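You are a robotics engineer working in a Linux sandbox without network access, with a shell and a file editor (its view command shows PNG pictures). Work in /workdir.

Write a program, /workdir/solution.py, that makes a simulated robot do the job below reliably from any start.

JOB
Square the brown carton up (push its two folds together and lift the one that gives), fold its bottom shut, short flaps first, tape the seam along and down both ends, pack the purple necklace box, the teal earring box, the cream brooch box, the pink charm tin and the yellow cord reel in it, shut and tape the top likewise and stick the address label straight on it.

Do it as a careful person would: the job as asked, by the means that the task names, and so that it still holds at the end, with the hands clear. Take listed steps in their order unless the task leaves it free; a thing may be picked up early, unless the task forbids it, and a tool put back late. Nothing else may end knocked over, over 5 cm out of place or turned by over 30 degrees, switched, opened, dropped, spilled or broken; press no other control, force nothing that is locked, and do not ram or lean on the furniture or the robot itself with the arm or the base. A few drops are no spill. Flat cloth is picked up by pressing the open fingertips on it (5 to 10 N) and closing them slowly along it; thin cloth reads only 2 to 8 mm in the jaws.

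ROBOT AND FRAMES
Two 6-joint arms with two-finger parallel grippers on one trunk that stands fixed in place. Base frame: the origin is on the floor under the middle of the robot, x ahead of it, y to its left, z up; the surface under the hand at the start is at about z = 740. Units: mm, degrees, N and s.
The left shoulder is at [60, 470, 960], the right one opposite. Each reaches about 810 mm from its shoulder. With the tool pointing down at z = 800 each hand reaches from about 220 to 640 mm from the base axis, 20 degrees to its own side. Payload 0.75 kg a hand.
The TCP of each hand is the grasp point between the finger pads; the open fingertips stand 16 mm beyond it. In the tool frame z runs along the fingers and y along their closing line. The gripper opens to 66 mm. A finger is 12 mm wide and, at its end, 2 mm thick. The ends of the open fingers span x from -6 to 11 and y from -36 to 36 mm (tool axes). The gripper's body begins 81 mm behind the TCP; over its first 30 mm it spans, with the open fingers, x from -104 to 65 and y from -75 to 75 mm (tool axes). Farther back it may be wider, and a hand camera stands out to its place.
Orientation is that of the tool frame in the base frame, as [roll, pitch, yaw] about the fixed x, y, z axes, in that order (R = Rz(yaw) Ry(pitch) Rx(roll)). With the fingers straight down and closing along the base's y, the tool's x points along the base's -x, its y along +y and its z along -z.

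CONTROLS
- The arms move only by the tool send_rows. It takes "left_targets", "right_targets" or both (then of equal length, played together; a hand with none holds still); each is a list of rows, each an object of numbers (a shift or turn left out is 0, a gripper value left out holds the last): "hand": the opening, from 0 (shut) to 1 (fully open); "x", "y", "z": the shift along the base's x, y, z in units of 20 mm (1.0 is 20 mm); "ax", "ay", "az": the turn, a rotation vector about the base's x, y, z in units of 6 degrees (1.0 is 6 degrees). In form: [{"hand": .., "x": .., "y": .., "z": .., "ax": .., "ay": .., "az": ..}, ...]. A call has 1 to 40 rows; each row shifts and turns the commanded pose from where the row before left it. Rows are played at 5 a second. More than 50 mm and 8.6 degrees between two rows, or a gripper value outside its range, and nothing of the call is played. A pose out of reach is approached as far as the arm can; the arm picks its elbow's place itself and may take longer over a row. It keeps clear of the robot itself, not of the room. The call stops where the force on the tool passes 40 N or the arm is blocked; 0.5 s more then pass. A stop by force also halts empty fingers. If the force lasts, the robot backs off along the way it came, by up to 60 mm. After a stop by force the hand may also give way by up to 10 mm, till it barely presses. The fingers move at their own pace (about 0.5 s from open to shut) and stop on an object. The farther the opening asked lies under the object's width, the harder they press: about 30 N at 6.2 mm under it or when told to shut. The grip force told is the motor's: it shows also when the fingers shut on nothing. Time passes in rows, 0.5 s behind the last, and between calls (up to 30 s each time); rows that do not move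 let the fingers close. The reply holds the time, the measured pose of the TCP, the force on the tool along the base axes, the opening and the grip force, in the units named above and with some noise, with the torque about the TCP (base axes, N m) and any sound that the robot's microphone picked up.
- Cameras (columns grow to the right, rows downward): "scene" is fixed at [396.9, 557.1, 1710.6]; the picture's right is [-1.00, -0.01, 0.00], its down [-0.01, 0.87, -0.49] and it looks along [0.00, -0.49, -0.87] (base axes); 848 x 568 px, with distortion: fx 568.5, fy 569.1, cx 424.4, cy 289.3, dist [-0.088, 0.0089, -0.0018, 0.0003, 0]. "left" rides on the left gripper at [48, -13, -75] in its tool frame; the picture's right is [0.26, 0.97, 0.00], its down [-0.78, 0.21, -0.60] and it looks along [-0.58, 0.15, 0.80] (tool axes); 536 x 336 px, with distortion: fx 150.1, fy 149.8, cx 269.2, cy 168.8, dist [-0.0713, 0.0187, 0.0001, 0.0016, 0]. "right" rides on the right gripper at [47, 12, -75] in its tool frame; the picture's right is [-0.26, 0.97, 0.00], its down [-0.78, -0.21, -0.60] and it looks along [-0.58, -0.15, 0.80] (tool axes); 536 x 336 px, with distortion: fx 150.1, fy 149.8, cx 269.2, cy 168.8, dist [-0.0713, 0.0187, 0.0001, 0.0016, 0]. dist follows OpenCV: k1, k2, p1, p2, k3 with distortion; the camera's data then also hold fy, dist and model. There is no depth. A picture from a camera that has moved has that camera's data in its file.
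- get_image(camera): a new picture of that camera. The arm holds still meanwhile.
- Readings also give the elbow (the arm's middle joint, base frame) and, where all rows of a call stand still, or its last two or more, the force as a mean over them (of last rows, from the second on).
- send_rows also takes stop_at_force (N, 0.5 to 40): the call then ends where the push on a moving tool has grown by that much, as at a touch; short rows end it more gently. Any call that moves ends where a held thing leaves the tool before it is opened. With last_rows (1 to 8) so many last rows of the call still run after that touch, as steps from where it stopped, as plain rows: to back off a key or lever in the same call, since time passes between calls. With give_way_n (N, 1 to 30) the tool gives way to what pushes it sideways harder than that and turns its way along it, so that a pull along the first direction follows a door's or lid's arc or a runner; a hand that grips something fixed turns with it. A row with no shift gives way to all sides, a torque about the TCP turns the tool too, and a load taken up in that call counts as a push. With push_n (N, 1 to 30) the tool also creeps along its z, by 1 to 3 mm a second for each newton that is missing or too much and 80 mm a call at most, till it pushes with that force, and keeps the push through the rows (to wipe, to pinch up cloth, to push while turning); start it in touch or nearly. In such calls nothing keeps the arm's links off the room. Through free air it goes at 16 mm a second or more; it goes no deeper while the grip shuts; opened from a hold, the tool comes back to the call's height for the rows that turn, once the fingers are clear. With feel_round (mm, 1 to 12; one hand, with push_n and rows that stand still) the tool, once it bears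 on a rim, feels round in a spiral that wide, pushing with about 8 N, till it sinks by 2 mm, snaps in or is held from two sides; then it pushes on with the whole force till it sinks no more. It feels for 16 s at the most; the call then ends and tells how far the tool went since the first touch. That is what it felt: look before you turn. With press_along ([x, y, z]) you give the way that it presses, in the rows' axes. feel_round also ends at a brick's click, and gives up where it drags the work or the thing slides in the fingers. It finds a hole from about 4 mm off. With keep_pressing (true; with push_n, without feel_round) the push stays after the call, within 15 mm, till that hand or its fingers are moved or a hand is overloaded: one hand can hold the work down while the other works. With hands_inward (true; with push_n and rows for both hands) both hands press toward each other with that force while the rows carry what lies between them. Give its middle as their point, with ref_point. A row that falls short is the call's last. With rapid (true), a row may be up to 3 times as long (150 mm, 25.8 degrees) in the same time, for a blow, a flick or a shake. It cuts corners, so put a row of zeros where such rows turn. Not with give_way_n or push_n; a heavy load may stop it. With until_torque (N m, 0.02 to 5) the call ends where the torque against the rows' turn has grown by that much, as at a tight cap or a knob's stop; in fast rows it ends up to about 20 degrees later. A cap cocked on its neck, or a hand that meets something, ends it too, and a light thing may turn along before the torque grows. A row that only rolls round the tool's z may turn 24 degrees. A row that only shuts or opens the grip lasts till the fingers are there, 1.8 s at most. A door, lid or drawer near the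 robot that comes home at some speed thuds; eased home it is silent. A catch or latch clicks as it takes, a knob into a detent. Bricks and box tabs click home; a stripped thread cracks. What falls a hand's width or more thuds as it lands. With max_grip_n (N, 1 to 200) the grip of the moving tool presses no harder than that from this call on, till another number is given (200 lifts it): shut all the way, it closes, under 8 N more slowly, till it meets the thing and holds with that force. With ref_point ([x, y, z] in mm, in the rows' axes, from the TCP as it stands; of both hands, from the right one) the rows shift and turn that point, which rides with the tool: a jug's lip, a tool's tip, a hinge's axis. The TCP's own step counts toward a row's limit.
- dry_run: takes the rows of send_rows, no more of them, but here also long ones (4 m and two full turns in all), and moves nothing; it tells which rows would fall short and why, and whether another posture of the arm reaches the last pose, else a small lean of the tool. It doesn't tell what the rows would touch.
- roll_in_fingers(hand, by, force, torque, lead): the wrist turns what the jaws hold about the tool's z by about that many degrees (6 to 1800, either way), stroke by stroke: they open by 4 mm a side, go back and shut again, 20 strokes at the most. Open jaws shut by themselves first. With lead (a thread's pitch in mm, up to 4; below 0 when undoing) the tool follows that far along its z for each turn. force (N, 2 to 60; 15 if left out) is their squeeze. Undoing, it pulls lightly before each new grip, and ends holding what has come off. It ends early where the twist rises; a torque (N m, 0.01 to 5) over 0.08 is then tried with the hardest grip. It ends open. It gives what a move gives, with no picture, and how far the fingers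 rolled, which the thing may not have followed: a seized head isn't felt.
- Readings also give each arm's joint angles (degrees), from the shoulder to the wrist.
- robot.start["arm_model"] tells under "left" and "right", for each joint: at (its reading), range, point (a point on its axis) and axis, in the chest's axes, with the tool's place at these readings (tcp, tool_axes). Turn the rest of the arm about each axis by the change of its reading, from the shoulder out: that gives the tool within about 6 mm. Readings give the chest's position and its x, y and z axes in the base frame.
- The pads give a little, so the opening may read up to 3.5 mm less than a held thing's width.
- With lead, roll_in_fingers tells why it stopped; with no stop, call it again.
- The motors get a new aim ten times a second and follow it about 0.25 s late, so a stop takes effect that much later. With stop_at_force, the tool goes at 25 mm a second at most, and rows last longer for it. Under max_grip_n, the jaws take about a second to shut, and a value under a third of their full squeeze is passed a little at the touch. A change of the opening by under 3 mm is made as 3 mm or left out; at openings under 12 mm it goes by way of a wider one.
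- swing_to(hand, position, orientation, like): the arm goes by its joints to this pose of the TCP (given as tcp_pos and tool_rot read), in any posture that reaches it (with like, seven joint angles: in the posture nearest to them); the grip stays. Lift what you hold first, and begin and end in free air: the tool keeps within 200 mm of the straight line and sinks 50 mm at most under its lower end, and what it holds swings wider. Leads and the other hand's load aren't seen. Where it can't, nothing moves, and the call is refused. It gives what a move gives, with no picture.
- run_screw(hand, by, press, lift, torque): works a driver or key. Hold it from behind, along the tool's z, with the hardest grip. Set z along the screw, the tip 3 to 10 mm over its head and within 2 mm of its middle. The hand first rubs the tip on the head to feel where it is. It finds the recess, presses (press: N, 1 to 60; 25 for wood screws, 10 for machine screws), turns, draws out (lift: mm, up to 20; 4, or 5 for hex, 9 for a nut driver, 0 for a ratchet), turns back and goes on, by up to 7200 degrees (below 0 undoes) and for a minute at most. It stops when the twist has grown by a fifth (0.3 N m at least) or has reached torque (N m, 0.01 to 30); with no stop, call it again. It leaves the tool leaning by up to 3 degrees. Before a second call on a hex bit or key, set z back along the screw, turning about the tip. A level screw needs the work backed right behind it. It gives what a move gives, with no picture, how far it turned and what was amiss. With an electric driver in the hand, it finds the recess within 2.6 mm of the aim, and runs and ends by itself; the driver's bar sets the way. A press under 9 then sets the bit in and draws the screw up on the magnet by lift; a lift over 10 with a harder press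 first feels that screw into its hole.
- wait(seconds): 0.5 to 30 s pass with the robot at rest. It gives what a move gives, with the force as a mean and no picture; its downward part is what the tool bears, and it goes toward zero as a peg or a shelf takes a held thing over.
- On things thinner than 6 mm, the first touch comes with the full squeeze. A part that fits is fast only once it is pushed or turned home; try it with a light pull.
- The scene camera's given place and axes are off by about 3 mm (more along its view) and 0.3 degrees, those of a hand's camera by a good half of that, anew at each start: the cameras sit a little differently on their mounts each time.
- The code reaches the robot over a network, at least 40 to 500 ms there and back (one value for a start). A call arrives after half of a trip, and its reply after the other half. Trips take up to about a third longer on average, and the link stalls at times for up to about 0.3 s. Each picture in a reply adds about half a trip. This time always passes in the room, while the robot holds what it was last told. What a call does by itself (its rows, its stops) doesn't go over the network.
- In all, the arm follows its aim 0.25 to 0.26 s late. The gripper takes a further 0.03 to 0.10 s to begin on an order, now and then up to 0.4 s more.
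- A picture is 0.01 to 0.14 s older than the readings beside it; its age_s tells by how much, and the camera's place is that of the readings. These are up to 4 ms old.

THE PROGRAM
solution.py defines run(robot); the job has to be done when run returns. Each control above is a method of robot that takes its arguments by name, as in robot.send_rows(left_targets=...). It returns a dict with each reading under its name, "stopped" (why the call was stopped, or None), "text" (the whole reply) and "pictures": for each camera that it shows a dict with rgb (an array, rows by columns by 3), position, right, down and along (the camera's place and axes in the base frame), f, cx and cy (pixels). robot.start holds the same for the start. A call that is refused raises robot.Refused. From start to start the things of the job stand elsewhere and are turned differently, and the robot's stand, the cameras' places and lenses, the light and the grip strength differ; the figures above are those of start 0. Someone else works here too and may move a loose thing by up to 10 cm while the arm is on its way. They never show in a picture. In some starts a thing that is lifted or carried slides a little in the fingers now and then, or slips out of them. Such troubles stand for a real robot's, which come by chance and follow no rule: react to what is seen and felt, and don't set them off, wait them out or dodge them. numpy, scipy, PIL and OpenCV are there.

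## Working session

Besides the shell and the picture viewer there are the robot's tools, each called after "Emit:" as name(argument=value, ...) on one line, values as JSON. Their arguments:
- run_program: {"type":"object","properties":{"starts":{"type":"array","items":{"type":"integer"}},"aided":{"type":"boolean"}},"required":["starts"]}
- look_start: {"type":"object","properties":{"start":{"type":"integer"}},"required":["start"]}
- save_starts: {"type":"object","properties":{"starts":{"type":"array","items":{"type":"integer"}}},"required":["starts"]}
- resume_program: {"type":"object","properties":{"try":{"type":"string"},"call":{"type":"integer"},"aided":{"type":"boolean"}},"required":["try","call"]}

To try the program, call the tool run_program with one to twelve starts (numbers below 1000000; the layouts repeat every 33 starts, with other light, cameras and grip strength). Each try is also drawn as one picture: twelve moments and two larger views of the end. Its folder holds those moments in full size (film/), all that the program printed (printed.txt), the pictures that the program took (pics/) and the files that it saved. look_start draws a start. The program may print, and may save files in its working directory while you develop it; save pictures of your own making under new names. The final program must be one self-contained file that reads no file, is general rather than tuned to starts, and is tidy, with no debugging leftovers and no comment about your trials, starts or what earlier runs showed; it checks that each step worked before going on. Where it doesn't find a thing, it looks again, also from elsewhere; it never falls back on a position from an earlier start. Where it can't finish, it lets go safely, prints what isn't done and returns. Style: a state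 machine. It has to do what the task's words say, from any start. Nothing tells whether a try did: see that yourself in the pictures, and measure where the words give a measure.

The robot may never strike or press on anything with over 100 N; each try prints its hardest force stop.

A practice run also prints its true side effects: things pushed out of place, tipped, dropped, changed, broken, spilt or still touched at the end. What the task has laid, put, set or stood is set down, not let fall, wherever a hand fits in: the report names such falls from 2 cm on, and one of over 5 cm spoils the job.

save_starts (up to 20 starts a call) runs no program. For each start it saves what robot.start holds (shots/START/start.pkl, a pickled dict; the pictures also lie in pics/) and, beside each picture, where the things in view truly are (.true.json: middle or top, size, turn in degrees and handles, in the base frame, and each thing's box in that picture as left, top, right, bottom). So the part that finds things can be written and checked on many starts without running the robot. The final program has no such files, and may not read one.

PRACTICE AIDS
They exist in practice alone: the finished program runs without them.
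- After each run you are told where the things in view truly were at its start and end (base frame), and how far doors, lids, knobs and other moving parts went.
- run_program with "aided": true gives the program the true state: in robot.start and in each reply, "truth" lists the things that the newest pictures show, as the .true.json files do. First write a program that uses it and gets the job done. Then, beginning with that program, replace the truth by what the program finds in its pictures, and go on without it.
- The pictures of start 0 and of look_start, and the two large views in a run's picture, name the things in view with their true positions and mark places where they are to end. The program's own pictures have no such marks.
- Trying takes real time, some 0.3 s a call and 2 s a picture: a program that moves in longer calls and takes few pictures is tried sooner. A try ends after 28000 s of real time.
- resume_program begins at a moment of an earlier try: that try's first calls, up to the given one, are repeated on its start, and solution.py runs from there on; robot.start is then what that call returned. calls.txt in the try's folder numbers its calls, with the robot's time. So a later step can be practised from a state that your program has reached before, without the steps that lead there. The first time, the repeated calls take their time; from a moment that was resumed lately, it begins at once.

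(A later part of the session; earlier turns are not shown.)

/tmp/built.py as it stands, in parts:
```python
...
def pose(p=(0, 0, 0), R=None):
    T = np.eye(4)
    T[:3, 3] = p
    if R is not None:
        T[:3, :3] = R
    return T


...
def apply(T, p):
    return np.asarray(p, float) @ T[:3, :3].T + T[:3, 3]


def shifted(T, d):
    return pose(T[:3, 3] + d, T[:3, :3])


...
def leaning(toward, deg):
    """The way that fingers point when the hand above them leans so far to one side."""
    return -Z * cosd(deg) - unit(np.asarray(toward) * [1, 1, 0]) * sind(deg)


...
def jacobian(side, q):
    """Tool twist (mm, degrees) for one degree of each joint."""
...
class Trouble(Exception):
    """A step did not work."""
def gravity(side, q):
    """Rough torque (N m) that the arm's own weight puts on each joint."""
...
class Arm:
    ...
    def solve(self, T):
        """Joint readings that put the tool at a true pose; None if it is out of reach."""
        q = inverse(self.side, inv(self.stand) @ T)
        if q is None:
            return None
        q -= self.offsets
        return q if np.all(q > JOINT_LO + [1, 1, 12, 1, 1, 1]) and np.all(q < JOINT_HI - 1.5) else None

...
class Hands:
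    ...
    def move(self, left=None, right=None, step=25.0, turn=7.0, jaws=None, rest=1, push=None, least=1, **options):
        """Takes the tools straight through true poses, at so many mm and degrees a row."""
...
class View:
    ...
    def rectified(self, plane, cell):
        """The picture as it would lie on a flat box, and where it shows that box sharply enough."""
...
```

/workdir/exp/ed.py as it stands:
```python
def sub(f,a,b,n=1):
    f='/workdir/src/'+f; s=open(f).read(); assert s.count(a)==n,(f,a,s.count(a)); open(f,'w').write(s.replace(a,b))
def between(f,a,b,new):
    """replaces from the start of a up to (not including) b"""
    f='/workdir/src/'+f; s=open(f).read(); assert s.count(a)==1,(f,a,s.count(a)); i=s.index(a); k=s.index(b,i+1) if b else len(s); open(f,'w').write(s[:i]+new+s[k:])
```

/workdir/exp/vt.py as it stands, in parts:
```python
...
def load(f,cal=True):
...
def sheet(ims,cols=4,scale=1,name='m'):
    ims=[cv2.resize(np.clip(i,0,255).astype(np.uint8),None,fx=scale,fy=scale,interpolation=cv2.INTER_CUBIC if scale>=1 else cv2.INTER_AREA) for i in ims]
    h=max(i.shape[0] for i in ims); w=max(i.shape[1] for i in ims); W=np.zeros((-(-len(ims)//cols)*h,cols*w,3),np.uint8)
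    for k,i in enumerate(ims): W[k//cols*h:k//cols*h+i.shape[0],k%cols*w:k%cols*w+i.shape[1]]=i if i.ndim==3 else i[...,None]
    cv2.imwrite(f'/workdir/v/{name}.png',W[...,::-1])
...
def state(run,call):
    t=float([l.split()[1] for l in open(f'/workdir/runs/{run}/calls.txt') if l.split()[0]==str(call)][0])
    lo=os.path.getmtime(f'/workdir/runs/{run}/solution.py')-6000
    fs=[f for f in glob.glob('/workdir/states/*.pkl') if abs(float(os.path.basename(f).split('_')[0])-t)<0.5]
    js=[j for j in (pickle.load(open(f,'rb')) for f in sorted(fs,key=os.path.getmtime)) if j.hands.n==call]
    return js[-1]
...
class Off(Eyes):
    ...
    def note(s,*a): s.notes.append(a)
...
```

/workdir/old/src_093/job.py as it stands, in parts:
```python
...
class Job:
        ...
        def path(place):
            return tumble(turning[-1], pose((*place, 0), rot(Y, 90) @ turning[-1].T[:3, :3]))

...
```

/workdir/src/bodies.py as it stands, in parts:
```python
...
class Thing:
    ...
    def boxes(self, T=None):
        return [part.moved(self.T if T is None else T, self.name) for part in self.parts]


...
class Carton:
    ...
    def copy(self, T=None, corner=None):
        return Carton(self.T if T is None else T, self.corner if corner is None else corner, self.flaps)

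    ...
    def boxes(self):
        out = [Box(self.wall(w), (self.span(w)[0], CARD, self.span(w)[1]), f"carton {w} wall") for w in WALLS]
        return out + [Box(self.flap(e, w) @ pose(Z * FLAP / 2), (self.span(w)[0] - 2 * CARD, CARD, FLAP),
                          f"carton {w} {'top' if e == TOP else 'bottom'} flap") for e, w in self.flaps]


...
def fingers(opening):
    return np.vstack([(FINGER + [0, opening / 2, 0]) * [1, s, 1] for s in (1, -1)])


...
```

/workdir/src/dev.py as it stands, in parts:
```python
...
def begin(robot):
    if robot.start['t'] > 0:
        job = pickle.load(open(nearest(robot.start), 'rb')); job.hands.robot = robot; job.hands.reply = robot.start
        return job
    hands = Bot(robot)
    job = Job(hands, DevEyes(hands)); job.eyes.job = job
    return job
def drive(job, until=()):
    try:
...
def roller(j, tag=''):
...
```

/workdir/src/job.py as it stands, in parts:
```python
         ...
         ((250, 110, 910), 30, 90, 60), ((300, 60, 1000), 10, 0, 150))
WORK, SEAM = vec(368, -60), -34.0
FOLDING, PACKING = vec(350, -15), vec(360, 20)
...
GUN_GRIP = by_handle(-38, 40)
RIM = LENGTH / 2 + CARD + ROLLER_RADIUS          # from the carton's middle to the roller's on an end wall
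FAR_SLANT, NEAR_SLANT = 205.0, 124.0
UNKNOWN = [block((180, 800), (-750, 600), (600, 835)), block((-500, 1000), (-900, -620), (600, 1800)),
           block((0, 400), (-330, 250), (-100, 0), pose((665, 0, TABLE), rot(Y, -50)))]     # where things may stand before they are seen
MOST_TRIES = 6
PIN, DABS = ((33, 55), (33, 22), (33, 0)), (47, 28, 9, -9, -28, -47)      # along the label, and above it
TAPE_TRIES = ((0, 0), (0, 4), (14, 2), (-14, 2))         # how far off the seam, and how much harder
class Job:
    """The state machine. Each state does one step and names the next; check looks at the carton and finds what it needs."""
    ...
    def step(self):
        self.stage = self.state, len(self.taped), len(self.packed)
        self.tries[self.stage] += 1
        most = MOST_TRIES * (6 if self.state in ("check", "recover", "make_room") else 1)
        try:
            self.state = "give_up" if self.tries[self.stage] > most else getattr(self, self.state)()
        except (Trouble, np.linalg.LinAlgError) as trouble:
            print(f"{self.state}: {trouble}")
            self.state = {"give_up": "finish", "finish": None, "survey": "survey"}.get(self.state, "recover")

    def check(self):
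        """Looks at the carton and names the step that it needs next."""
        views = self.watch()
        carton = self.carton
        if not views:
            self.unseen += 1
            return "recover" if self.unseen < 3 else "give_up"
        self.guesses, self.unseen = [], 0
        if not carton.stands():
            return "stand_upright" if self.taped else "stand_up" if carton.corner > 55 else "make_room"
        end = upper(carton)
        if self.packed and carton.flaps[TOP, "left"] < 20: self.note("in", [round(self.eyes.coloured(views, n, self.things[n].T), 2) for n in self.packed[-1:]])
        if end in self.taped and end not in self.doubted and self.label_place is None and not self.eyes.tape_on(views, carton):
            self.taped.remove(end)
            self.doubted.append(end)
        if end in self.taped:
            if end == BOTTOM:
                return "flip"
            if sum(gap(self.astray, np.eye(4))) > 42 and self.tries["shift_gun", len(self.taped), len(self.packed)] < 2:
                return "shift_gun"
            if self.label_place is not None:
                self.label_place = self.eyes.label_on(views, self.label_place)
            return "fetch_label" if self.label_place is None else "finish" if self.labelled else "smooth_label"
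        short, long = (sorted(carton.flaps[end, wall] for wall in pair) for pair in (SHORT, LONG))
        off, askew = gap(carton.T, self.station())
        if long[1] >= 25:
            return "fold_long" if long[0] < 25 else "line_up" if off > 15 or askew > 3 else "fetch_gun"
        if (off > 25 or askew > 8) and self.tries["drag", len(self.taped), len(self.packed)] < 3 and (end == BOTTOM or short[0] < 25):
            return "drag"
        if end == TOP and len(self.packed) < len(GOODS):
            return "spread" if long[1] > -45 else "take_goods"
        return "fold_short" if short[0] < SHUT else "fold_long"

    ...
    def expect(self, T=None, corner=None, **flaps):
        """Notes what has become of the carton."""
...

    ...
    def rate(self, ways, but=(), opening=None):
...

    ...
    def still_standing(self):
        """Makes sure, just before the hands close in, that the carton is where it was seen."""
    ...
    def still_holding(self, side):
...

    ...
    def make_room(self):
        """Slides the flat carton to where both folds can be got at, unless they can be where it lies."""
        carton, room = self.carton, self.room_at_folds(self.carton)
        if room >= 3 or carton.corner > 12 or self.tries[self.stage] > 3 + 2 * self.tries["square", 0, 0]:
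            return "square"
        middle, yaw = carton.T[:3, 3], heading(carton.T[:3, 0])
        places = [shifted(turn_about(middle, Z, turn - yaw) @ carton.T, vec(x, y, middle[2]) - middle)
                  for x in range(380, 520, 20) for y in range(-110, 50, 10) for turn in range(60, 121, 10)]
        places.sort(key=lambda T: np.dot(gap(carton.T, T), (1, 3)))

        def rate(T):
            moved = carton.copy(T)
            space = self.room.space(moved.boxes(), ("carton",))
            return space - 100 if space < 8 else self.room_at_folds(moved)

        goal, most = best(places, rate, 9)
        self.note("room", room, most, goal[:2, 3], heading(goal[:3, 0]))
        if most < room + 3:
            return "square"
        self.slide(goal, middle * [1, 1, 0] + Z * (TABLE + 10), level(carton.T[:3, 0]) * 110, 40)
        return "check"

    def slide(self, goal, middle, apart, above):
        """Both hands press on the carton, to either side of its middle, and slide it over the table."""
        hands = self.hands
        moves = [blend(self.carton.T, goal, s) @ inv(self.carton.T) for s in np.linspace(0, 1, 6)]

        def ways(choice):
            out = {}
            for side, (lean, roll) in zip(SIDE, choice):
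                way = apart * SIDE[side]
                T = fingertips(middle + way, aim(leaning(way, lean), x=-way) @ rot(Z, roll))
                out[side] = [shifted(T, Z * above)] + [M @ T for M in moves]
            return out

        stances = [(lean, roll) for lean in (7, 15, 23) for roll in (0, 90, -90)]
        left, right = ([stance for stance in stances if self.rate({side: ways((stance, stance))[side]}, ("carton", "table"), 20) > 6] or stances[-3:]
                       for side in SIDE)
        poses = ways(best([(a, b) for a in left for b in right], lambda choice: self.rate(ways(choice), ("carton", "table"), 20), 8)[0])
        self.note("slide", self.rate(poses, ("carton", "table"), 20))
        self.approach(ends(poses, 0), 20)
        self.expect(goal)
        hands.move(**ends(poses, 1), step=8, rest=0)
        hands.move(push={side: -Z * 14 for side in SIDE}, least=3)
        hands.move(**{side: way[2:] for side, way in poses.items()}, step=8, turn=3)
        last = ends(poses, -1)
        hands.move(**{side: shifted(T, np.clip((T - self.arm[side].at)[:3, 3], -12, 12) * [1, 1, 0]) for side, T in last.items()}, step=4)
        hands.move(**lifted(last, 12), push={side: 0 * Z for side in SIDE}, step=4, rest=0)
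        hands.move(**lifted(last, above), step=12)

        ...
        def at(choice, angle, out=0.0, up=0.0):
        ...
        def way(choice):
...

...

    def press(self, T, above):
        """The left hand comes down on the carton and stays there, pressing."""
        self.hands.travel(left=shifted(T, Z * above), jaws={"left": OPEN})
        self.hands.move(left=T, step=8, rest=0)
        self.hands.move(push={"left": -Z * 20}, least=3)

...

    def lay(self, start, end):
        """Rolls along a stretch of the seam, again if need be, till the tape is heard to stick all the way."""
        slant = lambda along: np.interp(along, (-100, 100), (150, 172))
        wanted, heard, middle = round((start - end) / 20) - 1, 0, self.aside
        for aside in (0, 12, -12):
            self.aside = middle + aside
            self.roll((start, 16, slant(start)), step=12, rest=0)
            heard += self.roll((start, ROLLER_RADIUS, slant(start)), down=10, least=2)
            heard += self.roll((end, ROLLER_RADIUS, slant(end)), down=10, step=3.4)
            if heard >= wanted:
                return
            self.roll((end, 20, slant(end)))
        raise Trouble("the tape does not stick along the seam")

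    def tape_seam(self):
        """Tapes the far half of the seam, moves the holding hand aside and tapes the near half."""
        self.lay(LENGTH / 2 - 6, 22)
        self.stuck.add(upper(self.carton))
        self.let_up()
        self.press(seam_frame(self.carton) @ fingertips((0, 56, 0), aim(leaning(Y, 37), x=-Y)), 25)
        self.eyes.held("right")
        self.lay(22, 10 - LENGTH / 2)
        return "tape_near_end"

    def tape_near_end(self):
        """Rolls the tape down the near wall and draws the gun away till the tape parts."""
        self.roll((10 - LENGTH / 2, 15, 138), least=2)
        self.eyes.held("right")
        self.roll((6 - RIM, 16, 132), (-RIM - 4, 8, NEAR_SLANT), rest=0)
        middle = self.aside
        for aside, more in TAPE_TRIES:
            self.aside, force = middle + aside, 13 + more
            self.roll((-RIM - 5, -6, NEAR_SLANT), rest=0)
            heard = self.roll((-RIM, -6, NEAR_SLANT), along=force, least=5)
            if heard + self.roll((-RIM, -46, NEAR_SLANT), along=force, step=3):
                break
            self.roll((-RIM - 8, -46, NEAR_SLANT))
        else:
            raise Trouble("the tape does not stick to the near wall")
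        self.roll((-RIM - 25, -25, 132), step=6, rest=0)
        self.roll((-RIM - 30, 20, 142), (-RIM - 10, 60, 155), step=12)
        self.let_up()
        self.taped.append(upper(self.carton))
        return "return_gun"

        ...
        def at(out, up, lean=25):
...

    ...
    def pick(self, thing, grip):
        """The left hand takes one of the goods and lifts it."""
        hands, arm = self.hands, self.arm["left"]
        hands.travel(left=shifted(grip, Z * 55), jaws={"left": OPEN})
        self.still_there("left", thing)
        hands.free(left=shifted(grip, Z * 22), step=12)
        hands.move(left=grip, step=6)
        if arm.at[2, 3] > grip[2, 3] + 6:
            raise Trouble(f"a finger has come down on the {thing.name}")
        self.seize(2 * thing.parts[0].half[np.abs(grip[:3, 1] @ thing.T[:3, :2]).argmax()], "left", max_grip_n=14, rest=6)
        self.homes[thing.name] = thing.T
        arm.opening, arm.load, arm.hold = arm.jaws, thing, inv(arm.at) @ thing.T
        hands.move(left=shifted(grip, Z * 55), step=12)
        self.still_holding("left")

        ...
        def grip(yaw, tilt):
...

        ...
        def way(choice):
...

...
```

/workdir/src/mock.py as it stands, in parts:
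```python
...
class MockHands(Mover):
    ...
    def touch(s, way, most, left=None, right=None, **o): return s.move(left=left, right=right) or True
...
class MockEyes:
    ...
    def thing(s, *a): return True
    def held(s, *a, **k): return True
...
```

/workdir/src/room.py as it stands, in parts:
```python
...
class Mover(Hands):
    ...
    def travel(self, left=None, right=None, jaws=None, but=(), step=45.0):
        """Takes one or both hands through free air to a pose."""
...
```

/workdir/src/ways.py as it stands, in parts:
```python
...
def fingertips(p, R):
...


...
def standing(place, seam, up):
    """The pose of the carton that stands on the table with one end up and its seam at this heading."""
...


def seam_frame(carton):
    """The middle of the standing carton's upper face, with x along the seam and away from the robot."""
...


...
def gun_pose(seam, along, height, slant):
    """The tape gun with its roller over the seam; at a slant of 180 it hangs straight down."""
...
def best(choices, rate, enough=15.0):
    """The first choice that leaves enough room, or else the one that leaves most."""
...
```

```bash
cd /workdir/src; cat > /tmp/e.py <<'E'
from ed import *
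between('job.py','    def press(self, T, above):','    def lay(self, start, end):','''    def holds(self, beside):
        """The way down for the left hand that holds the flaps shut, on the seam or beside it, and the room that it has."""
        poses = [fingertips((0, 56, 0), aim(leaning(Y, 37 + more), x=-Y)) if beside else fingertips((-60, 0, 0), aim(leaning(-X, 25 + more), x=X))
                 for more in (0, 5, 10, 15)]
        ways = [[seam_frame(self.carton) @ shifted(T, Z * up) for up in (25 if beside else 85, 0)] for T in poses]
        return best(ways, lambda way: self.rate({"left": way}, ("carton",), OPEN), 4)

    def room_to_tape(self):
        farthest = (RIM + 25, 0, FAR_SLANT), (-RIM - 5, 8, NEAR_SLANT), (-RIM - 8, -TAIL, NEAR_SLANT)
        rooms = [self.rate({"right": [gun_pose(seam_frame(self.carton), *place) @ GUN_GRIP]}, ("carton",), 20) for place in farthest]
        return min(*rooms, self.holds(False)[1], self.holds(True)[1])

    def press(self, beside):
        """The left hand comes down on the carton and stays there, pressing."""
        above, on = self.holds(beside)[0]
        self.hands.travel(left=above, jaws={"left": OPEN})
        self.hands.move(left=on, step=8, rest=0)
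        self.hands.move(push={"left": HOLDING}, least=3)

    def let_up(self):
        self.hands.move(left=shifted(self.arm["left"].goal, Z * 25), push={"left": 0 * Z}, step=10)

    def hold_flaps(self):
        """The left hand presses both long flaps shut."""
        self.press(beside=False)
        self.expect(**{wall: 90.0 for wall in LONG})
        self.things["carton"] = self.still_standing()
        self.aside = 0.0
        return "tape_far_end"

    def roll(self, *way, along=0.0, down=0.0, step=4, **options):
        """Takes the gun's roller through places by the seam, pressing so; tells how often tape was heard to come off."""
        hands, seam = self.hands, seam_frame(self.carton) @ pose(Y * self.aside)
        before, push = hands.heard["rip"], seam[:3, 0] * along - Z * down
        options.update(right=[gun_pose(seam, *place) @ inv(self.arm["right"].hold) for place in way] or None, step=step, turn=3)
        try:
            hands.move(push={"right": push}, **options)
        except Trouble:             # in the outstretched arm, friction alone can read as the limit of force
            self.note("roll again")
            self.still_holding("right")
            hands.move(push={"left": HOLDING}, least=3)
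            hands.move(push={"right": 0.7 * push}, **options)
        self.still_holding("right")
        if along or down: self.note("roll", way[-1:], along, down, "rips", hands.heard["rip"] - before, "F", np.linalg.norm(self.arm["right"].force))
        return hands.heard["rip"] - before

    def tape_far_end(self):
        """Sticks the tape's end on the far wall and brings it up over the edge."""
        self.hands.travel(right=gun_pose(seam_frame(self.carton), RIM + 30, 40, 190) @ inv(self.arm["right"].hold), step=25)
        self.eyes.held("right")
        for self.aside, more in TAPE_TRIES:
            force = 17 + more
            self.roll((RIM + 25, 0, FAR_SLANT), (RIM + 25, -38, FAR_SLANT), step=12, rest=0)
            if self.roll((RIM, -38, FAR_SLANT), along=-force, least=6) or self.roll((RIM, -26, FAR_SLANT), along=-force, step=3):
                break
        else:
            raise Trouble("the tape does not stick to the far wall")
        self.roll((RIM, -10, FAR_SLANT), (RIM, 2, FAR_SLANT), along=-force, step=3)
        self.roll((RIM - 10, 10, FAR_SLANT), least=4)
        self.eyes.held("right")
        self.roll((RIM + 2, 10, 192), (RIM - 6, 19, 188), (LENGTH / 2, 20, 183), (LENGTH / 2 - 6, 16, 175), rest=0)
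        return "tape_seam"

''')
sub('job.py','''        self.press(seam_frame(self.carton) @ fingertips((0, 56, 0), aim(leaning(Y, 37), x=-Y)), 25)
''','''        self.press(beside=True)
''')
between('job.py','''        self.roll((6 - RIM, 16, 132), (-RIM - 4, 8, NEAR_SLANT), rest=0)''','''        else:
            raise Trouble("the tape does not stick to the near wall")''','''        self.roll((6 - RIM, 16, 132), (-RIM - 4, 8, NEAR_SLANT), (-RIM - 5, -6, NEAR_SLANT), rest=0)
        self.roll((-RIM, -8, NEAR_SLANT), along=11, least=5)
        middle = self.aside
        for aside, more in TAPE_TRIES:
            self.roll((-RIM - 6, -10, NEAR_SLANT), least=2, rest=0)          # pressed all the way, the roller would hang on the wall's edge
            self.aside = middle + aside
            self.roll((-RIM - 6, -17, NEAR_SLANT), rest=0)
            heard = self.roll((-RIM, -24, NEAR_SLANT), along=12, least=5, rest=0)
            if heard + self.roll((-RIM, -TAIL, NEAR_SLANT), along=16 + more, step=3, rest=2):
                break
            self.roll((-RIM - 8, -TAIL, NEAR_SLANT))
''')
sub('job.py','''FAR_SLANT, NEAR_SLANT = 205.0, 124.0
''','''FAR_SLANT, NEAR_SLANT = 205.0, 124.0
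TAIL = 50.0                      # how far the roller goes down the near wall
HOLDING = -Z * 20                # the push that keeps the flaps shut and the carton in its place
''')
sub('job.py','''            return "fold_long" if long[0] < 25 else "line_up" if off > 15 or askew > 3 else "fetch_gun"
''','''            cramped = off > 30 or self.room_to_tape() < 3 - 3 * self.tried("line_up")
            return "fold_long" if long[0] < 25 else "line_up" if cramped and self.tried("line_up") < 4 else "fetch_gun"
''')
sub('job.py','''self.tries["shift_gun", len(self.taped), len(self.packed)]''','''self.tried("shift_gun")''')
sub('job.py','''self.tries["drag", len(self.taped), len(self.packed)]''','''self.tried("drag")''')
sub('job.py','''self.tries["square", 0, 0]''','''self.tried("square")''')
sub('job.py','''    def check(self):
''','''    def tried(self, state):
        """How often a state has been entered since the job last got further."""
        return self.tries[state, len(self.taped), len(self.packed)]

    def check(self):
''')
sub('job.py','''        except (Trouble, np.linalg.LinAlgError) as trouble:
''','''        except (Trouble, ArithmeticError, LookupError, TypeError, ValueError) as trouble:
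            if not isinstance(trouble, Trouble): self.note("Error", __import__("traceback").format_exc()[-600:])
''')
sub('job.py','''        stances = [(lean, roll) for lean in (7, 15, 23) for roll in (0, 90, -90)]
''','''        stances = [(lean, roll) for lean in (7, 15, 23) for roll in (0, 90, -90)] + [(33, 0), (43, 0), (53, 0)]
''')
sub('job.py','''        hands.move(left=grip, step=6)
        if arm.at[2, 3] > grip[2, 3] + 6:
''','''        if abs(grip[2, 1]) > 0.2:        # the upper finger gets a hold only with the lower one right down
            hands.touch(-Z, 24, left=shifted(grip, Z * 10))
            hands.move(left=shifted(grip, Z * (arm.at[2, 3] + 0.5 - grip[2, 3])), step=4)
        else:
            hands.move(left=grip, step=6)
        if apply(arm.at, fingers(OPEN))[:, 2].min() > thing.T[2, 3] + thing.parts[0].half[2] - 4:
''')
E
PYTHONPATH=../exp python3 /tmp/e.py; NOTE=1 python3 mock.py "[13]" finish | head -40
cat > ../solution.py <<'E'
import sys; sys.path[:0]=['/workdir/src','/workdir/exp']
from vt import *
def run(robot):
    j=begin(robot)
    if j.state=='tape_near_end':
        r=Job.roll
        def roll(s,*a,**k): n=r(s,*a,**k); roller(j); return n
        Job.roll=roll; j.step()
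    elif j.state=='line_up': drive(j,('fetch_gun',))
    else: drive(j,('stow_goods',))
E
```

```text
      room -23.1 14.1 380.0,-70.0 80.0
      slide 14.8
      {l:413.9,122.0,748.0 r:346.8,-258.1,750.5} [0, 0]
      {l:413.9,122.0,748.0 r:347.5,-254.1,750.5} [0, 0]
      {l:413.9,122.0,748.0 r:348.2,-250.2,750.5} [0, 0]
      {l:413.9,122.0,748.0 r:348.9,-246.2,750.5} [0, 0]
      {l:413.9,122.0,748.0 r:348.9,-246.2,750.5} [0, 0]
      pinched {l:748.0 r:748.0} {l:405.0,123.6,748.0 r:340.1,-244.7,765.5} [0, 0]
      chose 3 13.7
      chose 1 3.7
      chose 0 10.3
      chose 6 14.2
      chose 0 9.9
      gun 20 7.5
13 fetch_gun {'ease r': 2} 
      roll ((125.0, -38, 205.0),) -17 0.0 rips 3 F 0.0
      roll ((125.0, 2, 205.0),) -17 0.0 rips 3 F 0.0
      roll ((104.0, 11.5, 172.0),) 0.0 10 rips 3 F 0.0
      roll ((22, 11.5, 163.42),) 0.0 10 rips 3 F 0.0
      roll ((22, 11.5, 163.42),) 0.0 10 rips 3 F 0.0
      roll ((-100.0, 11.5, 150.0),) 0.0 10 rips 3 F 0.0
      roll ((-125.0, -8, 124.0),) 11 0.0 rips 3 F 0.0
      roll ((-125.0, -24, 124.0),) 12 0.0 rips 3 F 0.0
      roll ((-125.0, -50.0, 124.0),) 16 0.0 rips 3 F 0.0
      astray 0.0 0.0
13 return_gun {'ease r': 2, 'jump r': 8} 
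      chose 28 7.9
13 flip {'cord reel l': 8} 
      chose 12 12.7
      bring near necklace box -0.2,0.4,-0.9 7.4 320.0,260.0,754.0 4.7
      chose 1 5.4
      in [0]
      chose 2 9.0
      in [0]
      bring near brooch box 0.2,0.2,-1.0 10.8 440.0,350.0,755.0 11.8
13 shift_goods {'board l': 1} 
      in [0]
      chose 0 9.0
13 take_goods {'board l': 1} 
      in [0]
```

Emit:
resume_program(try="108_start60", call=261, aided=true)

```text
start 60: the program ran to its end; ended at 668 s after 22 calls; force stops 0; side effects: order gun is still touched; picture: runs/112_start60/film.png
truly, at the start (base frame, mm): brown carton middle [437.0, -24.0, 742.0], turned -77.0 degrees; purple necklace box middle [358.0, 336.0, 765.0], turned 54.0 degrees; brown carton inside top [393.0, -34.0, 818.0], turned -77.0 degrees; teal earring box middle [415.0, 241.0, 767.0], turned 54.0 degrees; cream brooch box middle [467.0, 319.0, 766.0], turned 54.0 degrees; pink charm tin middle [499.0, 186.0, 768.0], turned 57.0 degrees; yellow cord reel middle [550.0, 264.0, 769.0], turned 57.0 degrees; address label middle [410.0, -547.0, 815.0], turned -84.0 degrees; brown carton front bottom flap middle [350.0, -44.0, 742.0], turned to 0.0 degrees (shut 90.0, open 0.0); brown carton left bottom flap middle [346.0, -9.0, 748.0], turned to 0.0 degrees (shut 90.0, open 0.0); brown carton back bottom flap middle [384.0, -190.0, 751.0], turned to 0.0 degrees (shut 90.0, open 0.0); brown carton left wall middle [429.0, 11.0, 748.0], turned to 2.0 degrees (shut 90.0, open 0.0); brown carton back wall middle [470.0, -170.0, 751.0], turned to 178.0 degrees (shut 90.0, open 0.0); brown carton left top flap middle [511.0, 30.0, 748.0], turned to 0.0 degrees (shut 90.0, open 0.0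); brown carton front top flap middle [523.0, -4.0, 742.0], turned to 0.0 degrees (shut 90.0, open 0.0); brown carton back top flap middle [557.0, -150.0, 751.0], turned to 0.0 degrees (shut 90.0, open 0.0)
truly, at the end (base frame, mm): brown carton middle [322.0, -120.0, 866.0], turned -35.0 degrees; purple necklace box middle [358.0, 336.0, 765.0], turned 54.0 degrees; brown carton inside top [365.0, -57.0, 911.0], turned -35.0 degrees; teal earring box middle [415.0, 241.0, 767.0], turned 54.0 degrees; cream brooch box middle [467.0, 319.0, 766.0], turned 54.0 degrees; pink charm tin middle [499.0, 186.0, 768.0], turned 57.0 degrees; yellow cord reel middle [550.0, 264.0, 769.0], turned 57.0 degrees; address label middle [410.0, -547.0, 815.0], turned -84.0 degrees; brown carton back bottom flap middle [393.0, -29.0, 917.0], turned to 90.5 degrees (shut 90.0, open 0.0); red tape gun middle [246.0, 28.0, 1126.0], turned -43.0 degrees; brown carton back wall middle [414.0, 2.0, 866.0], turned to 92.6 degrees (shut 90.0, open 0.0); brown carton right bottom flap middle [430.0, -100.0, 909.0], turned to 95.8 degrees (shut 90.0, open 0.0); brown carton front bottom flap middle [343.0, -89.0, 917.0], turned to 90.3 degrees (shut 90.0, open 0.0); brown carton left bottom flap middle [306.0, -18.0, 909.0], turned to 96.3 degrees (shut 90.0, open 0.0); brown carton right wall middle [460.0, -122.0, 866.0], turned to 87.4 degrees (shut 90.0, open 0.0); brown carton left wall middle [276.0, 5.0, 866.0], turned to 87.4 degrees (shut 90.0, open 0.0)
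truly, parts that move: brown carton front bottom flap turns from 90 (shut) to 0 (open) degrees: 0 at the start, 0 to 90.4 on the way, 90.3 at the end; brown carton left bottom flap turns from 90 (shut) to 0 (open) degrees: 0 at the start, 0 to 96.3 on the way, 96.3 at the end; brown carton back bottom flap turns from 90 (shut) to 0 (open) degrees: 0 at the start, 0 to 90.5 on the way, 90.5 at the end; brown carton left wall turns from 90 (shut) to 0 (open) degrees: 2 at the start, 2 to 87.4 on the way, 87.4 at the end; brown carton back wall turns from 90 (shut) to 0 (open) degrees: 178 at the start, 92.6 to 178 on the way, 92.6 at the end; brown carton left top flap turns from 90 (shut) to 0 (open) degrees: 0 at the start, 0 to 0 on the way, 0 at the end; brown carton front top flap turns from 90 (shut) to 0 (open) degrees: 0 at the start, 0 to 0 on the way, 0 at the end; brown carton back top flap turns from 90 (shut) to 0 (open) degrees: 0 at the start, 0 to 0.4 on the way, 0.4 at the end
 goal -100,0,15 at -106,0,14 true -101,-3,19 play -1,-2,1 carton -1,-0 F 11,-12,-8 rips 15
    [266] held gun moved 1/3 0.30 ERR 3,6,-3
 goal -130,0,-6 at -134,-2,-10 true -132,-11,-9 play -3,-2,-2 carton -1,-0 F -1,1,2 rips 15
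    [269] roll ((-125.0, -8, 124.0),) 11 0.0 rips 1 F 11.8
 goal -125,0,-8 at -124,1,-6 true -126,-7,-7 play -3,-3,-3 carton -1,-0 F -10,3,-5 rips 16
 goal -131,0,-10 at -135,-1,-12 true -138,-10,-12 play -3,-3,-3 carton -1,-0 F 17,-15,-6 rips 16
 goal -131,0,-17 at -135,-2,-22 true -138,-11,-23 play -2,-2,-3 carton -1,-0 F -2,2,2 rips 16
    [275] roll ((-125.0, -24, 124.0),) 12 0.0 rips 1 F 28.2
 goal -125,0,-24 at -120,-0,-31 true -127,-11,-35 play -3,-3,-5 carton -1,-1 F -22,17,-4 rips 17
    [277] roll ((-125.0, -50.0, 124.0),) 16 0.0 rips 1 F 10.3
 goal -125,0,-50 at -117,-0,-53 true -127,-11,-59 play -3,-3,-6 carton -1,-1 F -9,0,4 rips 18
 goal -150,0,-25 at -151,1,-30 true -163,-8,-34 play -3,-3,-6 carton -1,-1 F -4,3,-11 rips 18
    [281] heard: snap
 goal -135,0,60 at -140,-0,56 true -153,-8,58 play -4,-2,-6 carton -1,-1 F -4,3,-10 rips 18
```

Emit:
resume_program(try="108_start43", call=238, aided=true)

```text
start 43: the program ran to its end; ended at 587 s after 22 calls; force stops 0; side effects: order gun is still touched; picture: runs/113_start43/film.png
truly, at the start (base frame, mm): brown carton middle [380.0, 63.0, 742.0], turned -89.0 degrees; purple necklace box middle [567.0, 317.0, 765.0], turned -113.0 degrees; brown carton inside top [335.0, 63.0, 818.0], turned -89.0 degrees; teal earring box middle [489.0, 396.0, 767.0], turned -113.0 degrees; cream brooch box middle [457.0, 307.0, 766.0], turned -113.0 degrees; pink charm tin middle [395.0, 429.0, 768.0], turned -110.0 degrees; yellow cord reel middle [363.0, 341.0, 769.0], turned -110.0 degrees; address label middle [354.0, -460.0, 815.0], turned -90.0 degrees; brown carton back wall middle [381.0, -86.0, 751.0], turned to 178.0 degrees (shut 90.0, open 0.0); brown carton back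 bottom flap middle [292.0, -87.0, 751.0], turned to 0.0 degrees (shut 90.0, open 0.0); brown carton front bottom flap middle [291.0, 63.0, 742.0], turned to 0.0 degrees (shut 90.0, open 0.0); brown carton left wall middle [380.0, 99.0, 748.0], turned to 2.0 degrees (shut 90.0, open 0.0); brown carton back top flap middle [470.0, -86.0, 751.0], turned to 0.0 degrees (shut 90.0, open 0.0); brown carton left bottom flap middle [295.0, 98.0, 748.0], turned to 0.0 degrees (shut 90.0, open 0.0); brown carton front top flap middle [469.0, 64.0, 742.0], turned to 0.0 degrees (shut 90.0, open 0.0); grey project board middle [468.0, 352.0, 745.0], turned -110.0 degrees
truly, at the end (base frame, mm): brown carton middle [313.0, -121.0, 866.0], turned -37.0 degrees; purple necklace box middle [567.0, 317.0, 765.0], turned -113.0 degrees; brown carton inside top [360.0, -59.0, 911.0], turned -37.0 degrees; teal earring box middle [489.0, 396.0, 767.0], turned -113.0 degrees; cream brooch box middle [457.0, 307.0, 766.0], turned -113.0 degrees; pink charm tin middle [395.0, 429.0, 768.0], turned -110.0 degrees; yellow cord reel middle [363.0, 341.0, 769.0], turned -110.0 degrees; address label middle [354.0, -460.0, 815.0], turned -90.0 degrees; brown carton back bottom flap middle [388.0, -32.0, 917.0], turned to 90.5 degrees (shut 90.0, open 0.0); red tape gun middle [242.0, 31.0, 1113.0], turned -41.0 degrees; brown carton back wall middle [411.0, -2.0, 866.0], turned to 92.6 degrees (shut 90.0, open 0.0); brown carton right bottom flap middle [422.0, -105.0, 909.0], turned to 96.4 degrees (shut 90.0, open 0.0); brown carton left bottom flap middle [302.0, -18.0, 910.0], turned to 95.5 degrees (shut 90.0, open 0.0); brown carton front bottom flap middle [336.0, -90.0, 917.0],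 turned to 90.3 degrees (shut 90.0, open 0.0); brown carton right wall middle [452.0, -129.0, 866.0], turned to 87.4 degrees (shut 90.0, open 0.0); brown carton left wall middle [273.0, 6.0, 866.0], turned to 87.4 degrees (shut 90.0, open 0.0)
truly, parts that move: brown carton back wall turns from 90 (shut) to 0 (open) degrees: 178 at the start, 92.6 to 178 on the way, 92.6 at the end; brown carton back bottom flap turns from 90 (shut) to 0 (open) degrees: 0 at the start, 0 to 90.5 on the way, 90.5 at the end; brown carton front bottom flap turns from 90 (shut) to 0 (open) degrees: 0 at the start, 0 to 90.4 on the way, 90.3 at the end; brown carton left wall turns from 90 (shut) to 0 (open) degrees: 2 at the start, 2 to 87.4 on the way, 87.4 at the end; brown carton back top flap turns from 90 (shut) to 0 (open) degrees: 0 at the start, 0 to 0.6 on the way, 0.6 at the end; brown carton left bottom flap turns from 90 (shut) to 0 (open) degrees: 0 at the start, 0 to 95.5 on the way, 95.5 at the end; brown carton front top flap turns from 90 (shut) to 0 (open) degrees: 0 at the start, 0 to 0 on the way, 0 at the end; brown carton right bottom flap turns from 90 (shut) to 0 (open) degrees: 96.4 at the start, 96.4 to 96.4 on the way, 96.4 at the end
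 goal -100,0,15 at -102,0,12 true -103,1,13 play -0,-0,-1 carton -1,-1 F 14,-16,-10 rips 17
 goal -130,-0,-6 at -131,-1,-13 true -133,-1,-13 play -1,-0,-1 carton -1,-1 F -7,6,3 rips 17
    [246] roll ((-125.0, -8, 124.0),) 11 0.0 rips 1 F 39.1
 goal -125,-0,-8 at -120,2,-15 true -127,-1,-21 play -2,-1,-3 carton -1,-1 F -31,24,-1 rips 18
 goal -131,-0,-10 at -133,-1,-13 true -139,-2,-20 play -1,-1,-3 carton -0,-1 F 24,-23,-9 rips 18
 goal -131,-0,-17 at -133,-1,-23 true -139,-2,-29 play -1,-1,-3 carton -0,-1 F -7,6,2 rips 18
    [252] roll ((-125.0, -24, 124.0),) 12 0.0 rips 0 F 37.7
 goal -125,-0,-24 at -119,1,-31 true -126,-2,-37 play -2,-1,-3 carton -0,-1 F -30,23,-0 rips 18
    [254] roll ((-125.0, -50.0, 124.0),) 16 0.0 rips 1 F 9.9
 goal -125,-0,-50 at -112,2,-55 true -127,3,-68 play -2,0,-7 carton -0,-1 F -9,2,3 rips 19
 goal -150,-0,-25 at -149,-1,-33 true -164,-1,-43 play -1,-0,-6 carton -0,-1 F 1,-0,-13 rips 19
    [258] heard: snap
 goal -135,-0,60 at -136,-4,48 true -153,-4,44 play -2,-0,-6 carton -0,-1 F -5,6,-8 rips 19
```

Emit:
resume_program(try="108_start35", call=195, aided=true)

```text
start 35: the program ran to its end; ended at 462 s after 19 calls; force stops 0; side effects: none; picture: runs/114_start35/film.png
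truly, at the start (base frame, mm): brown carton middle [468.0, 55.0, 742.0], turned -91.0 degrees; purple necklace box middle [375.0, 451.0, 765.0], turned 1.0 degrees; brown carton inside top [423.0, 56.0, 818.0], turned -91.0 degrees; teal earring box middle [335.0, 348.0, 767.0], turned 1.0 degrees; cream brooch box middle [429.0, 355.0, 766.0], turned 1.0 degrees; pink charm tin middle [342.0, 248.0, 768.0], turned 4.0 degrees; yellow cord reel middle [436.0, 255.0, 769.0], turned 4.0 degrees; address label middle [331.0, -503.0, 815.0], turned -92.0 degrees; grey project board middle [383.0, 347.0, 745.0], turned 4.0 degrees; brown carton back bottom flap middle [375.0, -92.0, 751.0], turned to 0.0 degrees (shut 90.0, open 0.0); brown carton front bottom flap middle [379.0, 58.0, 742.0], turned to 0.0 degrees (shut 90.0, open 0.0); brown carton left bottom flap middle [384.0, 93.0, 748.0], turned to 0.0 degrees (shut 90.0, open 0.0); brown carton back wall middle [464.0, -95.0, 751.0], turned to 178.0 degrees (shut 90.0, open 0.0); brown carton left wall middle [469.0, 90.0, 748.0], turned to 2.0 degrees (shut 90.0, open 0.0); brown carton back top flap middle [553.0, -97.0, 751.0], turned to 0.0 degrees (shut 90.0, open 0.0); brown carton front top flap middle [557.0, 53.0, 742.0], turned to 0.0 degrees (shut 90.0, open 0.0)
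truly, at the end (base frame, mm): brown carton middle [321.0, -122.0, 866.0], turned -39.0 degrees; purple necklace box middle [375.0, 451.0, 765.0], turned 1.0 degrees; brown carton inside top [369.0, -63.0, 911.0], turned -39.0 degrees; teal earring box middle [335.0, 348.0, 767.0], turned 1.0 degrees; cream brooch box middle [429.0, 355.0, 766.0], turned 1.0 degrees; pink charm tin middle [342.0, 248.0, 768.0], turned 4.0 degrees; yellow cord reel middle [436.0, 255.0, 769.0], turned 4.0 degrees; address label middle [331.0, -503.0, 815.0], turned -92.0 degrees; brown carton front bottom flap middle [339.0, -100.0, 942.0], turned to 49.5 degrees (shut 90.0, open 0.0); brown carton back bottom flap middle [404.0, -30.0, 941.0], turned to 51.3 degrees (shut 90.0, open 0.0); brown carton left bottom flap middle [313.0, -20.0, 909.0], turned to 96.1 degrees (shut 90.0, open 0.0); brown carton left wall middle [285.0, 6.0, 866.0], turned to 87.4 degrees (shut 90.0, open 0.0); brown carton right bottom flap middle [430.0, -110.0, 909.0], turned to 95.7 degrees (shut 90.0, open 0.0); brown carton back wall middle [422.0, -7.0, 866.0], turned to 92.6 degrees (shut 90.0, open 0.0); brown carton right wall middle [459.0, -135.0, 866.0], turned to 87.4 degrees (shut 90.0, open 0.0); brown carton left top flap middle [285.0, 6.0, 782.0], turned to -0.1 degrees (shut 90.0, open 0.0)
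truly, parts that move: brown carton back bottom flap turns from 90 (shut) to 0 (open) degrees: 0 at the start, -2 to 90.5 on the way, 51.3 at the end; brown carton front bottom flap turns from 90 (shut) to 0 (open) degrees: 0 at the start, -2.5 to 89.5 on the way, 49.5 at the end; brown carton left bottom flap turns from 90 (shut) to 0 (open) degrees: 0 at the start, 0 to 161 on the way, 96.1 at the end; brown carton back wall turns from 90 (shut) to 0 (open) degrees: 178 at the start, 45 to 178 on the way, 92.6 at the end; brown carton left wall turns from 90 (shut) to 0 (open) degrees: 2 at the start, 2 to 135 on the way, 87.4 at the end; brown carton back top flap turns from 90 (shut) to 0 (open) degrees: 0 at the start, -0.5 to 4.1 on the way, 0.7 at the end; brown carton front top flap turns from 90 (shut) to 0 (open) degrees: 0 at the start, 0 to 7 on the way, 2 at the end; brown carton left top flap turns from 90 (shut) to 0 (open) degrees: 0 at the start, -0.1 to 0 on the way, -0.1 at the end
    [195] slide -0.7
    [213] c=373,-60,867 yaw=142 th=88 fl=50,98,50,96 off=5/4 0.31 
[214] t=462 fetch_gun
```

Emit:
resume_program(try="108_start46", call=360, aided=true)

```text
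start 46: the program ran to its end; ended at 869 s after 45 calls; force stops 0; side effects: order necklace is still touched; picture: runs/115_start46/film.png
truly, at the start (base frame, mm): purple necklace box middle [709.0, 307.0, 765.0], turned -75.0 degrees; brown carton inside top [380.0, 13.0, 818.0], turned -93.0 degrees; teal earring box middle [599.0, 322.0, 767.0], turned -75.0 degrees; cream brooch box middle [628.0, 233.0, 766.0], turned -75.0 degrees; pink charm tin middle [504.0, 292.0, 768.0], turned -72.0 degrees; yellow cord reel middle [533.0, 202.0, 769.0], turned -72.0 degrees; address label middle [393.0, -562.0, 815.0], turned -56.0 degrees; brown carton back bottom flap middle [328.0, -135.0, 751.0], turned to 0.0 degrees (shut 90.0, open 0.0); brown carton back wall middle [417.0, -139.0, 751.0], turned to 178.0 degrees (shut 90.0, open 0.0); brown carton left bottom flap middle [341.0, 50.0, 748.0], turned to 0.0 degrees (shut 90.0, open 0.0); brown carton front bottom flap middle [336.0, 15.0, 742.0], turned to 0.0 degrees (shut 90.0, open 0.0); brown carton left wall middle [426.0, 46.0, 748.0], turned to 2.0 degrees (shut 90.0, open 0.0); brown carton left top flap middle [511.0, 41.0, 748.0], turned to 0.0 degrees (shut 90.0, open 0.0); brown carton back top flap middle [505.0, -144.0, 751.0], turned to 0.0 degrees (shut 90.0, open 0.0); grey project board middle [609.0, 275.0, 745.0], turned -72.0 degrees; brown carton front top flap middle [513.0, 6.0, 742.0], turned to 0.0 degrees (shut 90.0, open 0.0)
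truly, at the end (base frame, mm): brown carton middle [322.0, -47.0, 792.0], turned 146.0 degrees; purple necklace box middle [316.0, 266.0, 809.0], turned -75.0 degrees; brown carton inside top [365.0, 16.0, 748.0], turned 146.0 degrees; teal earring box middle [599.0, 322.0, 767.0], turned -75.0 degrees; cream brooch box middle [628.0, 233.0, 766.0], turned -75.0 degrees; pink charm tin middle [504.0, 292.0, 768.0], turned -72.0 degrees; yellow cord reel middle [533.0, 202.0, 769.0], turned -72.0 degrees; address label middle [393.0, -562.0, 815.0], turned -56.0 degrees; brown carton back top flap middle [424.0, 113.0, 856.0], turned to -70.6 degrees (shut 90.0, open 0.0); brown carton right wall middle [270.0, 82.0, 792.0], turned to 87.5 degrees (shut 90.0, open 0.0); brown carton right top flap middle [270.0, 81.0, 877.0], turned to 0.7 degrees (shut 90.0, open 0.0); brown carton back wall middle [403.0, 83.0, 792.0], turned to 92.5 degrees (shut 90.0, open 0.0); brown carton right bottom flap middle [302.0, 61.0, 748.0], turned to 93.3 degrees (shut 90.0, open 0.0); brown carton back bottom flap middle [382.0, 52.0, 742.0], turned to 90.4 degrees (shut 90.0, open 0.0); brown carton front top flap middle [301.0, -76.0, 857.0], turned to -69.3 degrees (shut 90.0, open 0.0); brown carton front bottom flap middle [343.0, -15.0, 742.0], turned to 90.2 degrees (shut 90.0, open 0.0)
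truly, parts that move: brown carton back bottom flap turns from 90 (shut) to 0 (open) degrees: 0 at the start, 0 to 90.4 on the way, 90.4 at the end; brown carton back wall turns from 90 (shut) to 0 (open) degrees: 178 at the start, 92.5 to 178 on the way, 92.5 at the end; brown carton left bottom flap turns from 90 (shut) to 0 (open) degrees: 0 at the start, 0 to 0 on the way, 0 at the end; brown carton front bottom flap turns from 90 (shut) to 0 (open) degrees: 0 at the start, 0 to 90.2 on the way, 90.2 at the end; brown carton left wall turns from 90 (shut) to 0 (open) degrees: 2 at the start, 2 to 87.5 on the way, 87.5 at the end; brown carton left top flap turns from 90 (shut) to 0 (open) degrees: 0 at the start, 0 to 0 on the way, 0 at the end; brown carton back top flap turns from 90 (shut) to 0 (open) degrees: 0 at the start, -70.6 to 0 on the way, -70.6 at the end; brown carton front top flap turns from 90 (shut) to 0 (open) degrees: 0 at the start, -69.3 to 0 on the way, -69.3 at the end
    [364] bring near necklace box -0.2,0.4,-0.9 6.0 320.0,260.0,754.0 5.9
[376] t=817 shift_goods
    [380] held necklace box moved 2/4 0.31 ERR -0,-5,-0
    [391] c=363,16,792 yaw=-35 th=88 fl=-68,-1,-70,1 off=0/0 0.33 
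[392] t=845 take_goods
    [396] chose 1 9.2
[405] t=869 stow_goods
```

```bash
cd /workdir/exp; cat > u5.py <<'E'
from vt import *
j=state('108_start43',238)
c0=j.carton; a=j.arm['right']
def fr(T):
    q=a.solve(T); g=gravity('right',q); tau=(FRICTION+LOAD_FRICTION*np.abs(g))/GIVE; J=jacobian('right',q); J[:3]=np.degrees(J[:3])/1000
    return max(np.linalg.norm(np.linalg.solve(J.T,tau*[s0,1,s2,0,0,0])[:3]) for s0 in (1,-1) for s2 in (1,-1))
for end in (BOTTOM,TOP):
  for w,s in (((368,-60),-37),((368,-60),-34),((368,-60),-31),((356,-62),-31),((350,-70),-31),((345,-65),-29),((340,-75),-29)):
    out=''
    for da in (-3,0,3):
        j.things['carton']=c0.copy(standing(vec(*w),s+da,end)); S=seam_frame(j.carton)
        out+=' | F %.0f %.0f far %.0f room %.0f'%(fr(gun_pose(S,-RIM,-8,124)@GUN_GRIP),fr(gun_pose(S,-RIM,-8,130)@GUN_GRIP),fr(gun_pose(S,RIM,-38,205)@GUN_GRIP),j.room_to_tape())
    print(end,w,s,out)
E
python3 u5.py; grep -h -B1 "t=.* fetch_gun" ../runs/10[478]_start*/log.txt | grep "c=" | awk '{print $2,$3}' | sed 's/c=//;s/yaw=//;s/,/ /g' | python3 -c "
import sys,numpy as np
A=np.array([l.split() for l in sys.stdin],float); A[:,3]=(A[:,3]+90)%180-90
for m in (A[:,2]>830,A[:,2]<830): print(np.percentile(A[m],(0,10,50,90,100),axis=0).T)"
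```

```text
-1 (368, -60) -37  | F 81 74 far 50 room 1 | F 68 64 far 54 room 6 | F 60 57 far 58 room 6
-1 (368, -60) -34  | F 68 64 far 54 room 6 | F 60 57 far 58 room 6 | F 54 52 far 64 room 11
-1 (368, -60) -31  | F 60 57 far 58 room 6 | F 54 52 far 64 room 11 | F 49 48 far 72 room 4
-1 (356, -62) -31  | F 59 57 far 55 room 10 | F 54 52 far 59 room 14 | F 49 48 far 66 room 9
-1 (350, -70) -31  | F 57 55 far 53 room 9 | F 52 50 far 57 room 14 | F 48 47 far 62 room 13
-1 (345, -65) -29  | F 55 53 far 54 room 16 | F 50 49 far 59 room 17 | F 47 46 far 65 room 9
-1 (340, -75) -29  | F 52 51 far 52 room 14 | F 48 47 far 56 room 19 | F 45 44 far 62 room 13
1 (368, -60) -37  | F 69 63 far 45 room 4 | F 60 56 far 48 room 9 | F 54 51 far 52 room 14
1 (368, -60) -34  | F 60 56 far 48 room 9 | F 54 51 far 52 room 14 | F 49 47 far 56 room 19
1 (368, -60) -31  | F 54 51 far 52 room 14 | F 49 47 far 56 room 19 | F 45 44 far 61 room 16
1 (356, -62) -31  | F 53 51 far 49 room 18 | F 49 47 far 53 room 16 | F 45 44 far 57 room 16
1 (350, -70) -31  | F 51 49 far 47 room 16 | F 47 46 far 50 room 16 | F 44 43 far 54 room 14
1 (345, -65) -29  | F 50 48 far 49 room 14 | F 46 45 far 52 room 12 | F 43 42 far 57 room 8
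1 (340, -75) -29  | F 48 46 far 47 room 12 | F 44 43 far 50 room 7 | F 42 41 far 54 room 3
[[363.  365.  368.  372.  374. ]
 [-65.  -64.  -61.5 -54.  -54. ]
 [867.  867.  867.  867.  867. ]
 [-37.  -37.  -36.  -35.  -34. ]]
[[368.  369.8 370.  371.2 372. ]
 [-54.  -54.  -53.  -52.  -50. ]
 [792.  792.  792.  792.  792. ]
 [-37.  -37.  -36.  -35.  -35. ]]
```

```bash
cd /workdir; sed -i 's/^WORK, SEAM = vec(368, -60), -34.0/WORK, SEAM = vec(356, -64), -31.0/' src/job.py; cat exp/mockall.sh; (exp/mockall.sh 33 > /tmp/mock.txt 2>&1 &) ; grep -h " label -\?[0-9]" runs/10[478]_start*/log.txt | awk 'NR%2==0' | cut -c1-90 | head -40; cd exp; python3 - <<'E'
from vt import *
v=load('/workdir/runs/108_start46/0367s_take_goods.pkl',False); b=v.d['things']['easel'].boxes()[0]
im,_=v.rectified(b,0.4); sheet([np.ascontiguousarray((np.exp(im)-12).transpose(1,0,2)[::-1,::-1])],1)
E
```

```text
#!/bin/bash
cd /workdir/src; export OMP_NUM_THREADS=1 OPENBLAS_NUM_THREADS=1
python3 mock.py "range(0,${1:-33},2)" ${2:-finish} > /tmp/ma.txt 2>&1 &
python3 mock.py "range(1,${1:-33},2)" ${2:-finish} > /tmp/mb.txt 2>&1; wait
cat /tmp/ma.txt /tmp/mb.txt | sort -n -s | grep "TROUBLE\|LOOP\|Error\|: -" | uniq | cut -c1-130
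    [774] label 5,25 yaw 0.6 0.53 true 5,26,0 yaw 0 z 844,845
    [771] label 5,27 yaw -0.1 0.52 true 4,28,0 yaw 0 z 844,845
    [779] label 4,25 yaw 0.2 0.56 true 3,25,0 yaw -0 z 844,845
    [870] label 3,25 yaw 0.1 0.53 true 4,25,0 yaw -0 z 844,845
    [779] label 5,28 yaw -0.8 0.50 true 4,29,0 yaw -1 z 844,845
    [783] label 6,25 yaw 0.1 0.47 true 6,26,0 yaw -1 z 844,845
    [791] label 6,-25 yaw -0.0 0.50 true 5,-24,0 yaw -0 z 844,845
    [785] label 4,25 yaw -0.5 0.53 true 5,26,0 yaw -0 z 844,845
    [773] label 4,25 yaw -0.1 0.49 true 4,26,0 yaw -1 z 844,845
    [868] label 4,27 yaw 0.2 0.51 true 3,28,0 yaw 0 z 844,845
    [795] label 6,25 yaw 1.5 0.55 true 7,25,0 yaw 2 z 844,845
    [807] label 6,27 yaw -0.6 0.44 true 6,28,0 yaw -1 z 844,845
    [841] label 6,25 yaw 1.0 0.48 true 6,25,0 yaw 1 z 844,845
    [841] label 5,24 yaw 0.3 0.53 true 5,24,0 yaw 0 z 844,845
    [771] label 5,27 yaw 0.3 0.52 true 5,27,0 yaw 1 z 844,845
    [920] label 4,-26 yaw 0.5 0.51 true 4,-25,0 yaw -0 z 844,845
    [770] label 8,17 yaw -1.3 0.59 true 9,18,0 yaw -2 z 844,846
    [805] label 7,27 yaw -0.1 0.47 true 6,27,0 yaw -0 z 844,845
    [837] label 5,25 yaw 0.3 0.51 true 5,26,0 yaw -0 z 844,845
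    [791] label 8,26 yaw -0.4 0.50 true 7,27,0 yaw -1 z 844,845
    [808] label 5,28 yaw 0.8 0.52 true 5,28,0 yaw 1 z 844,845
    [831] label 4,26 yaw 0.5 0.48 true 4,26,0 yaw 1 z 844,845
    [891] label 4,25 yaw 0.8 0.47 true 5,27,0 yaw 1 z 844,845
    [816] label 6,-28 yaw -0.7 0.49 true 6,-27,0 yaw -0 z 844,845
    [774] label 3,27 yaw 0.4 0.51 true 4,27,0 yaw 0 z 844,845
    [798] label 5,27 yaw 0.1 0.55 true 4,28,0 yaw -0 z 844,845
    [837] label 5,27 yaw -0.5 0.52 true 5,27,0 yaw -1 z 844,845
    [851] label 6,28 yaw 0.9 0.43 true 7,28,0 yaw 1 z 844,845
    [801] label 3,25 yaw 0.7 0.53 true 4,25,0 yaw 1 z 844,845
```

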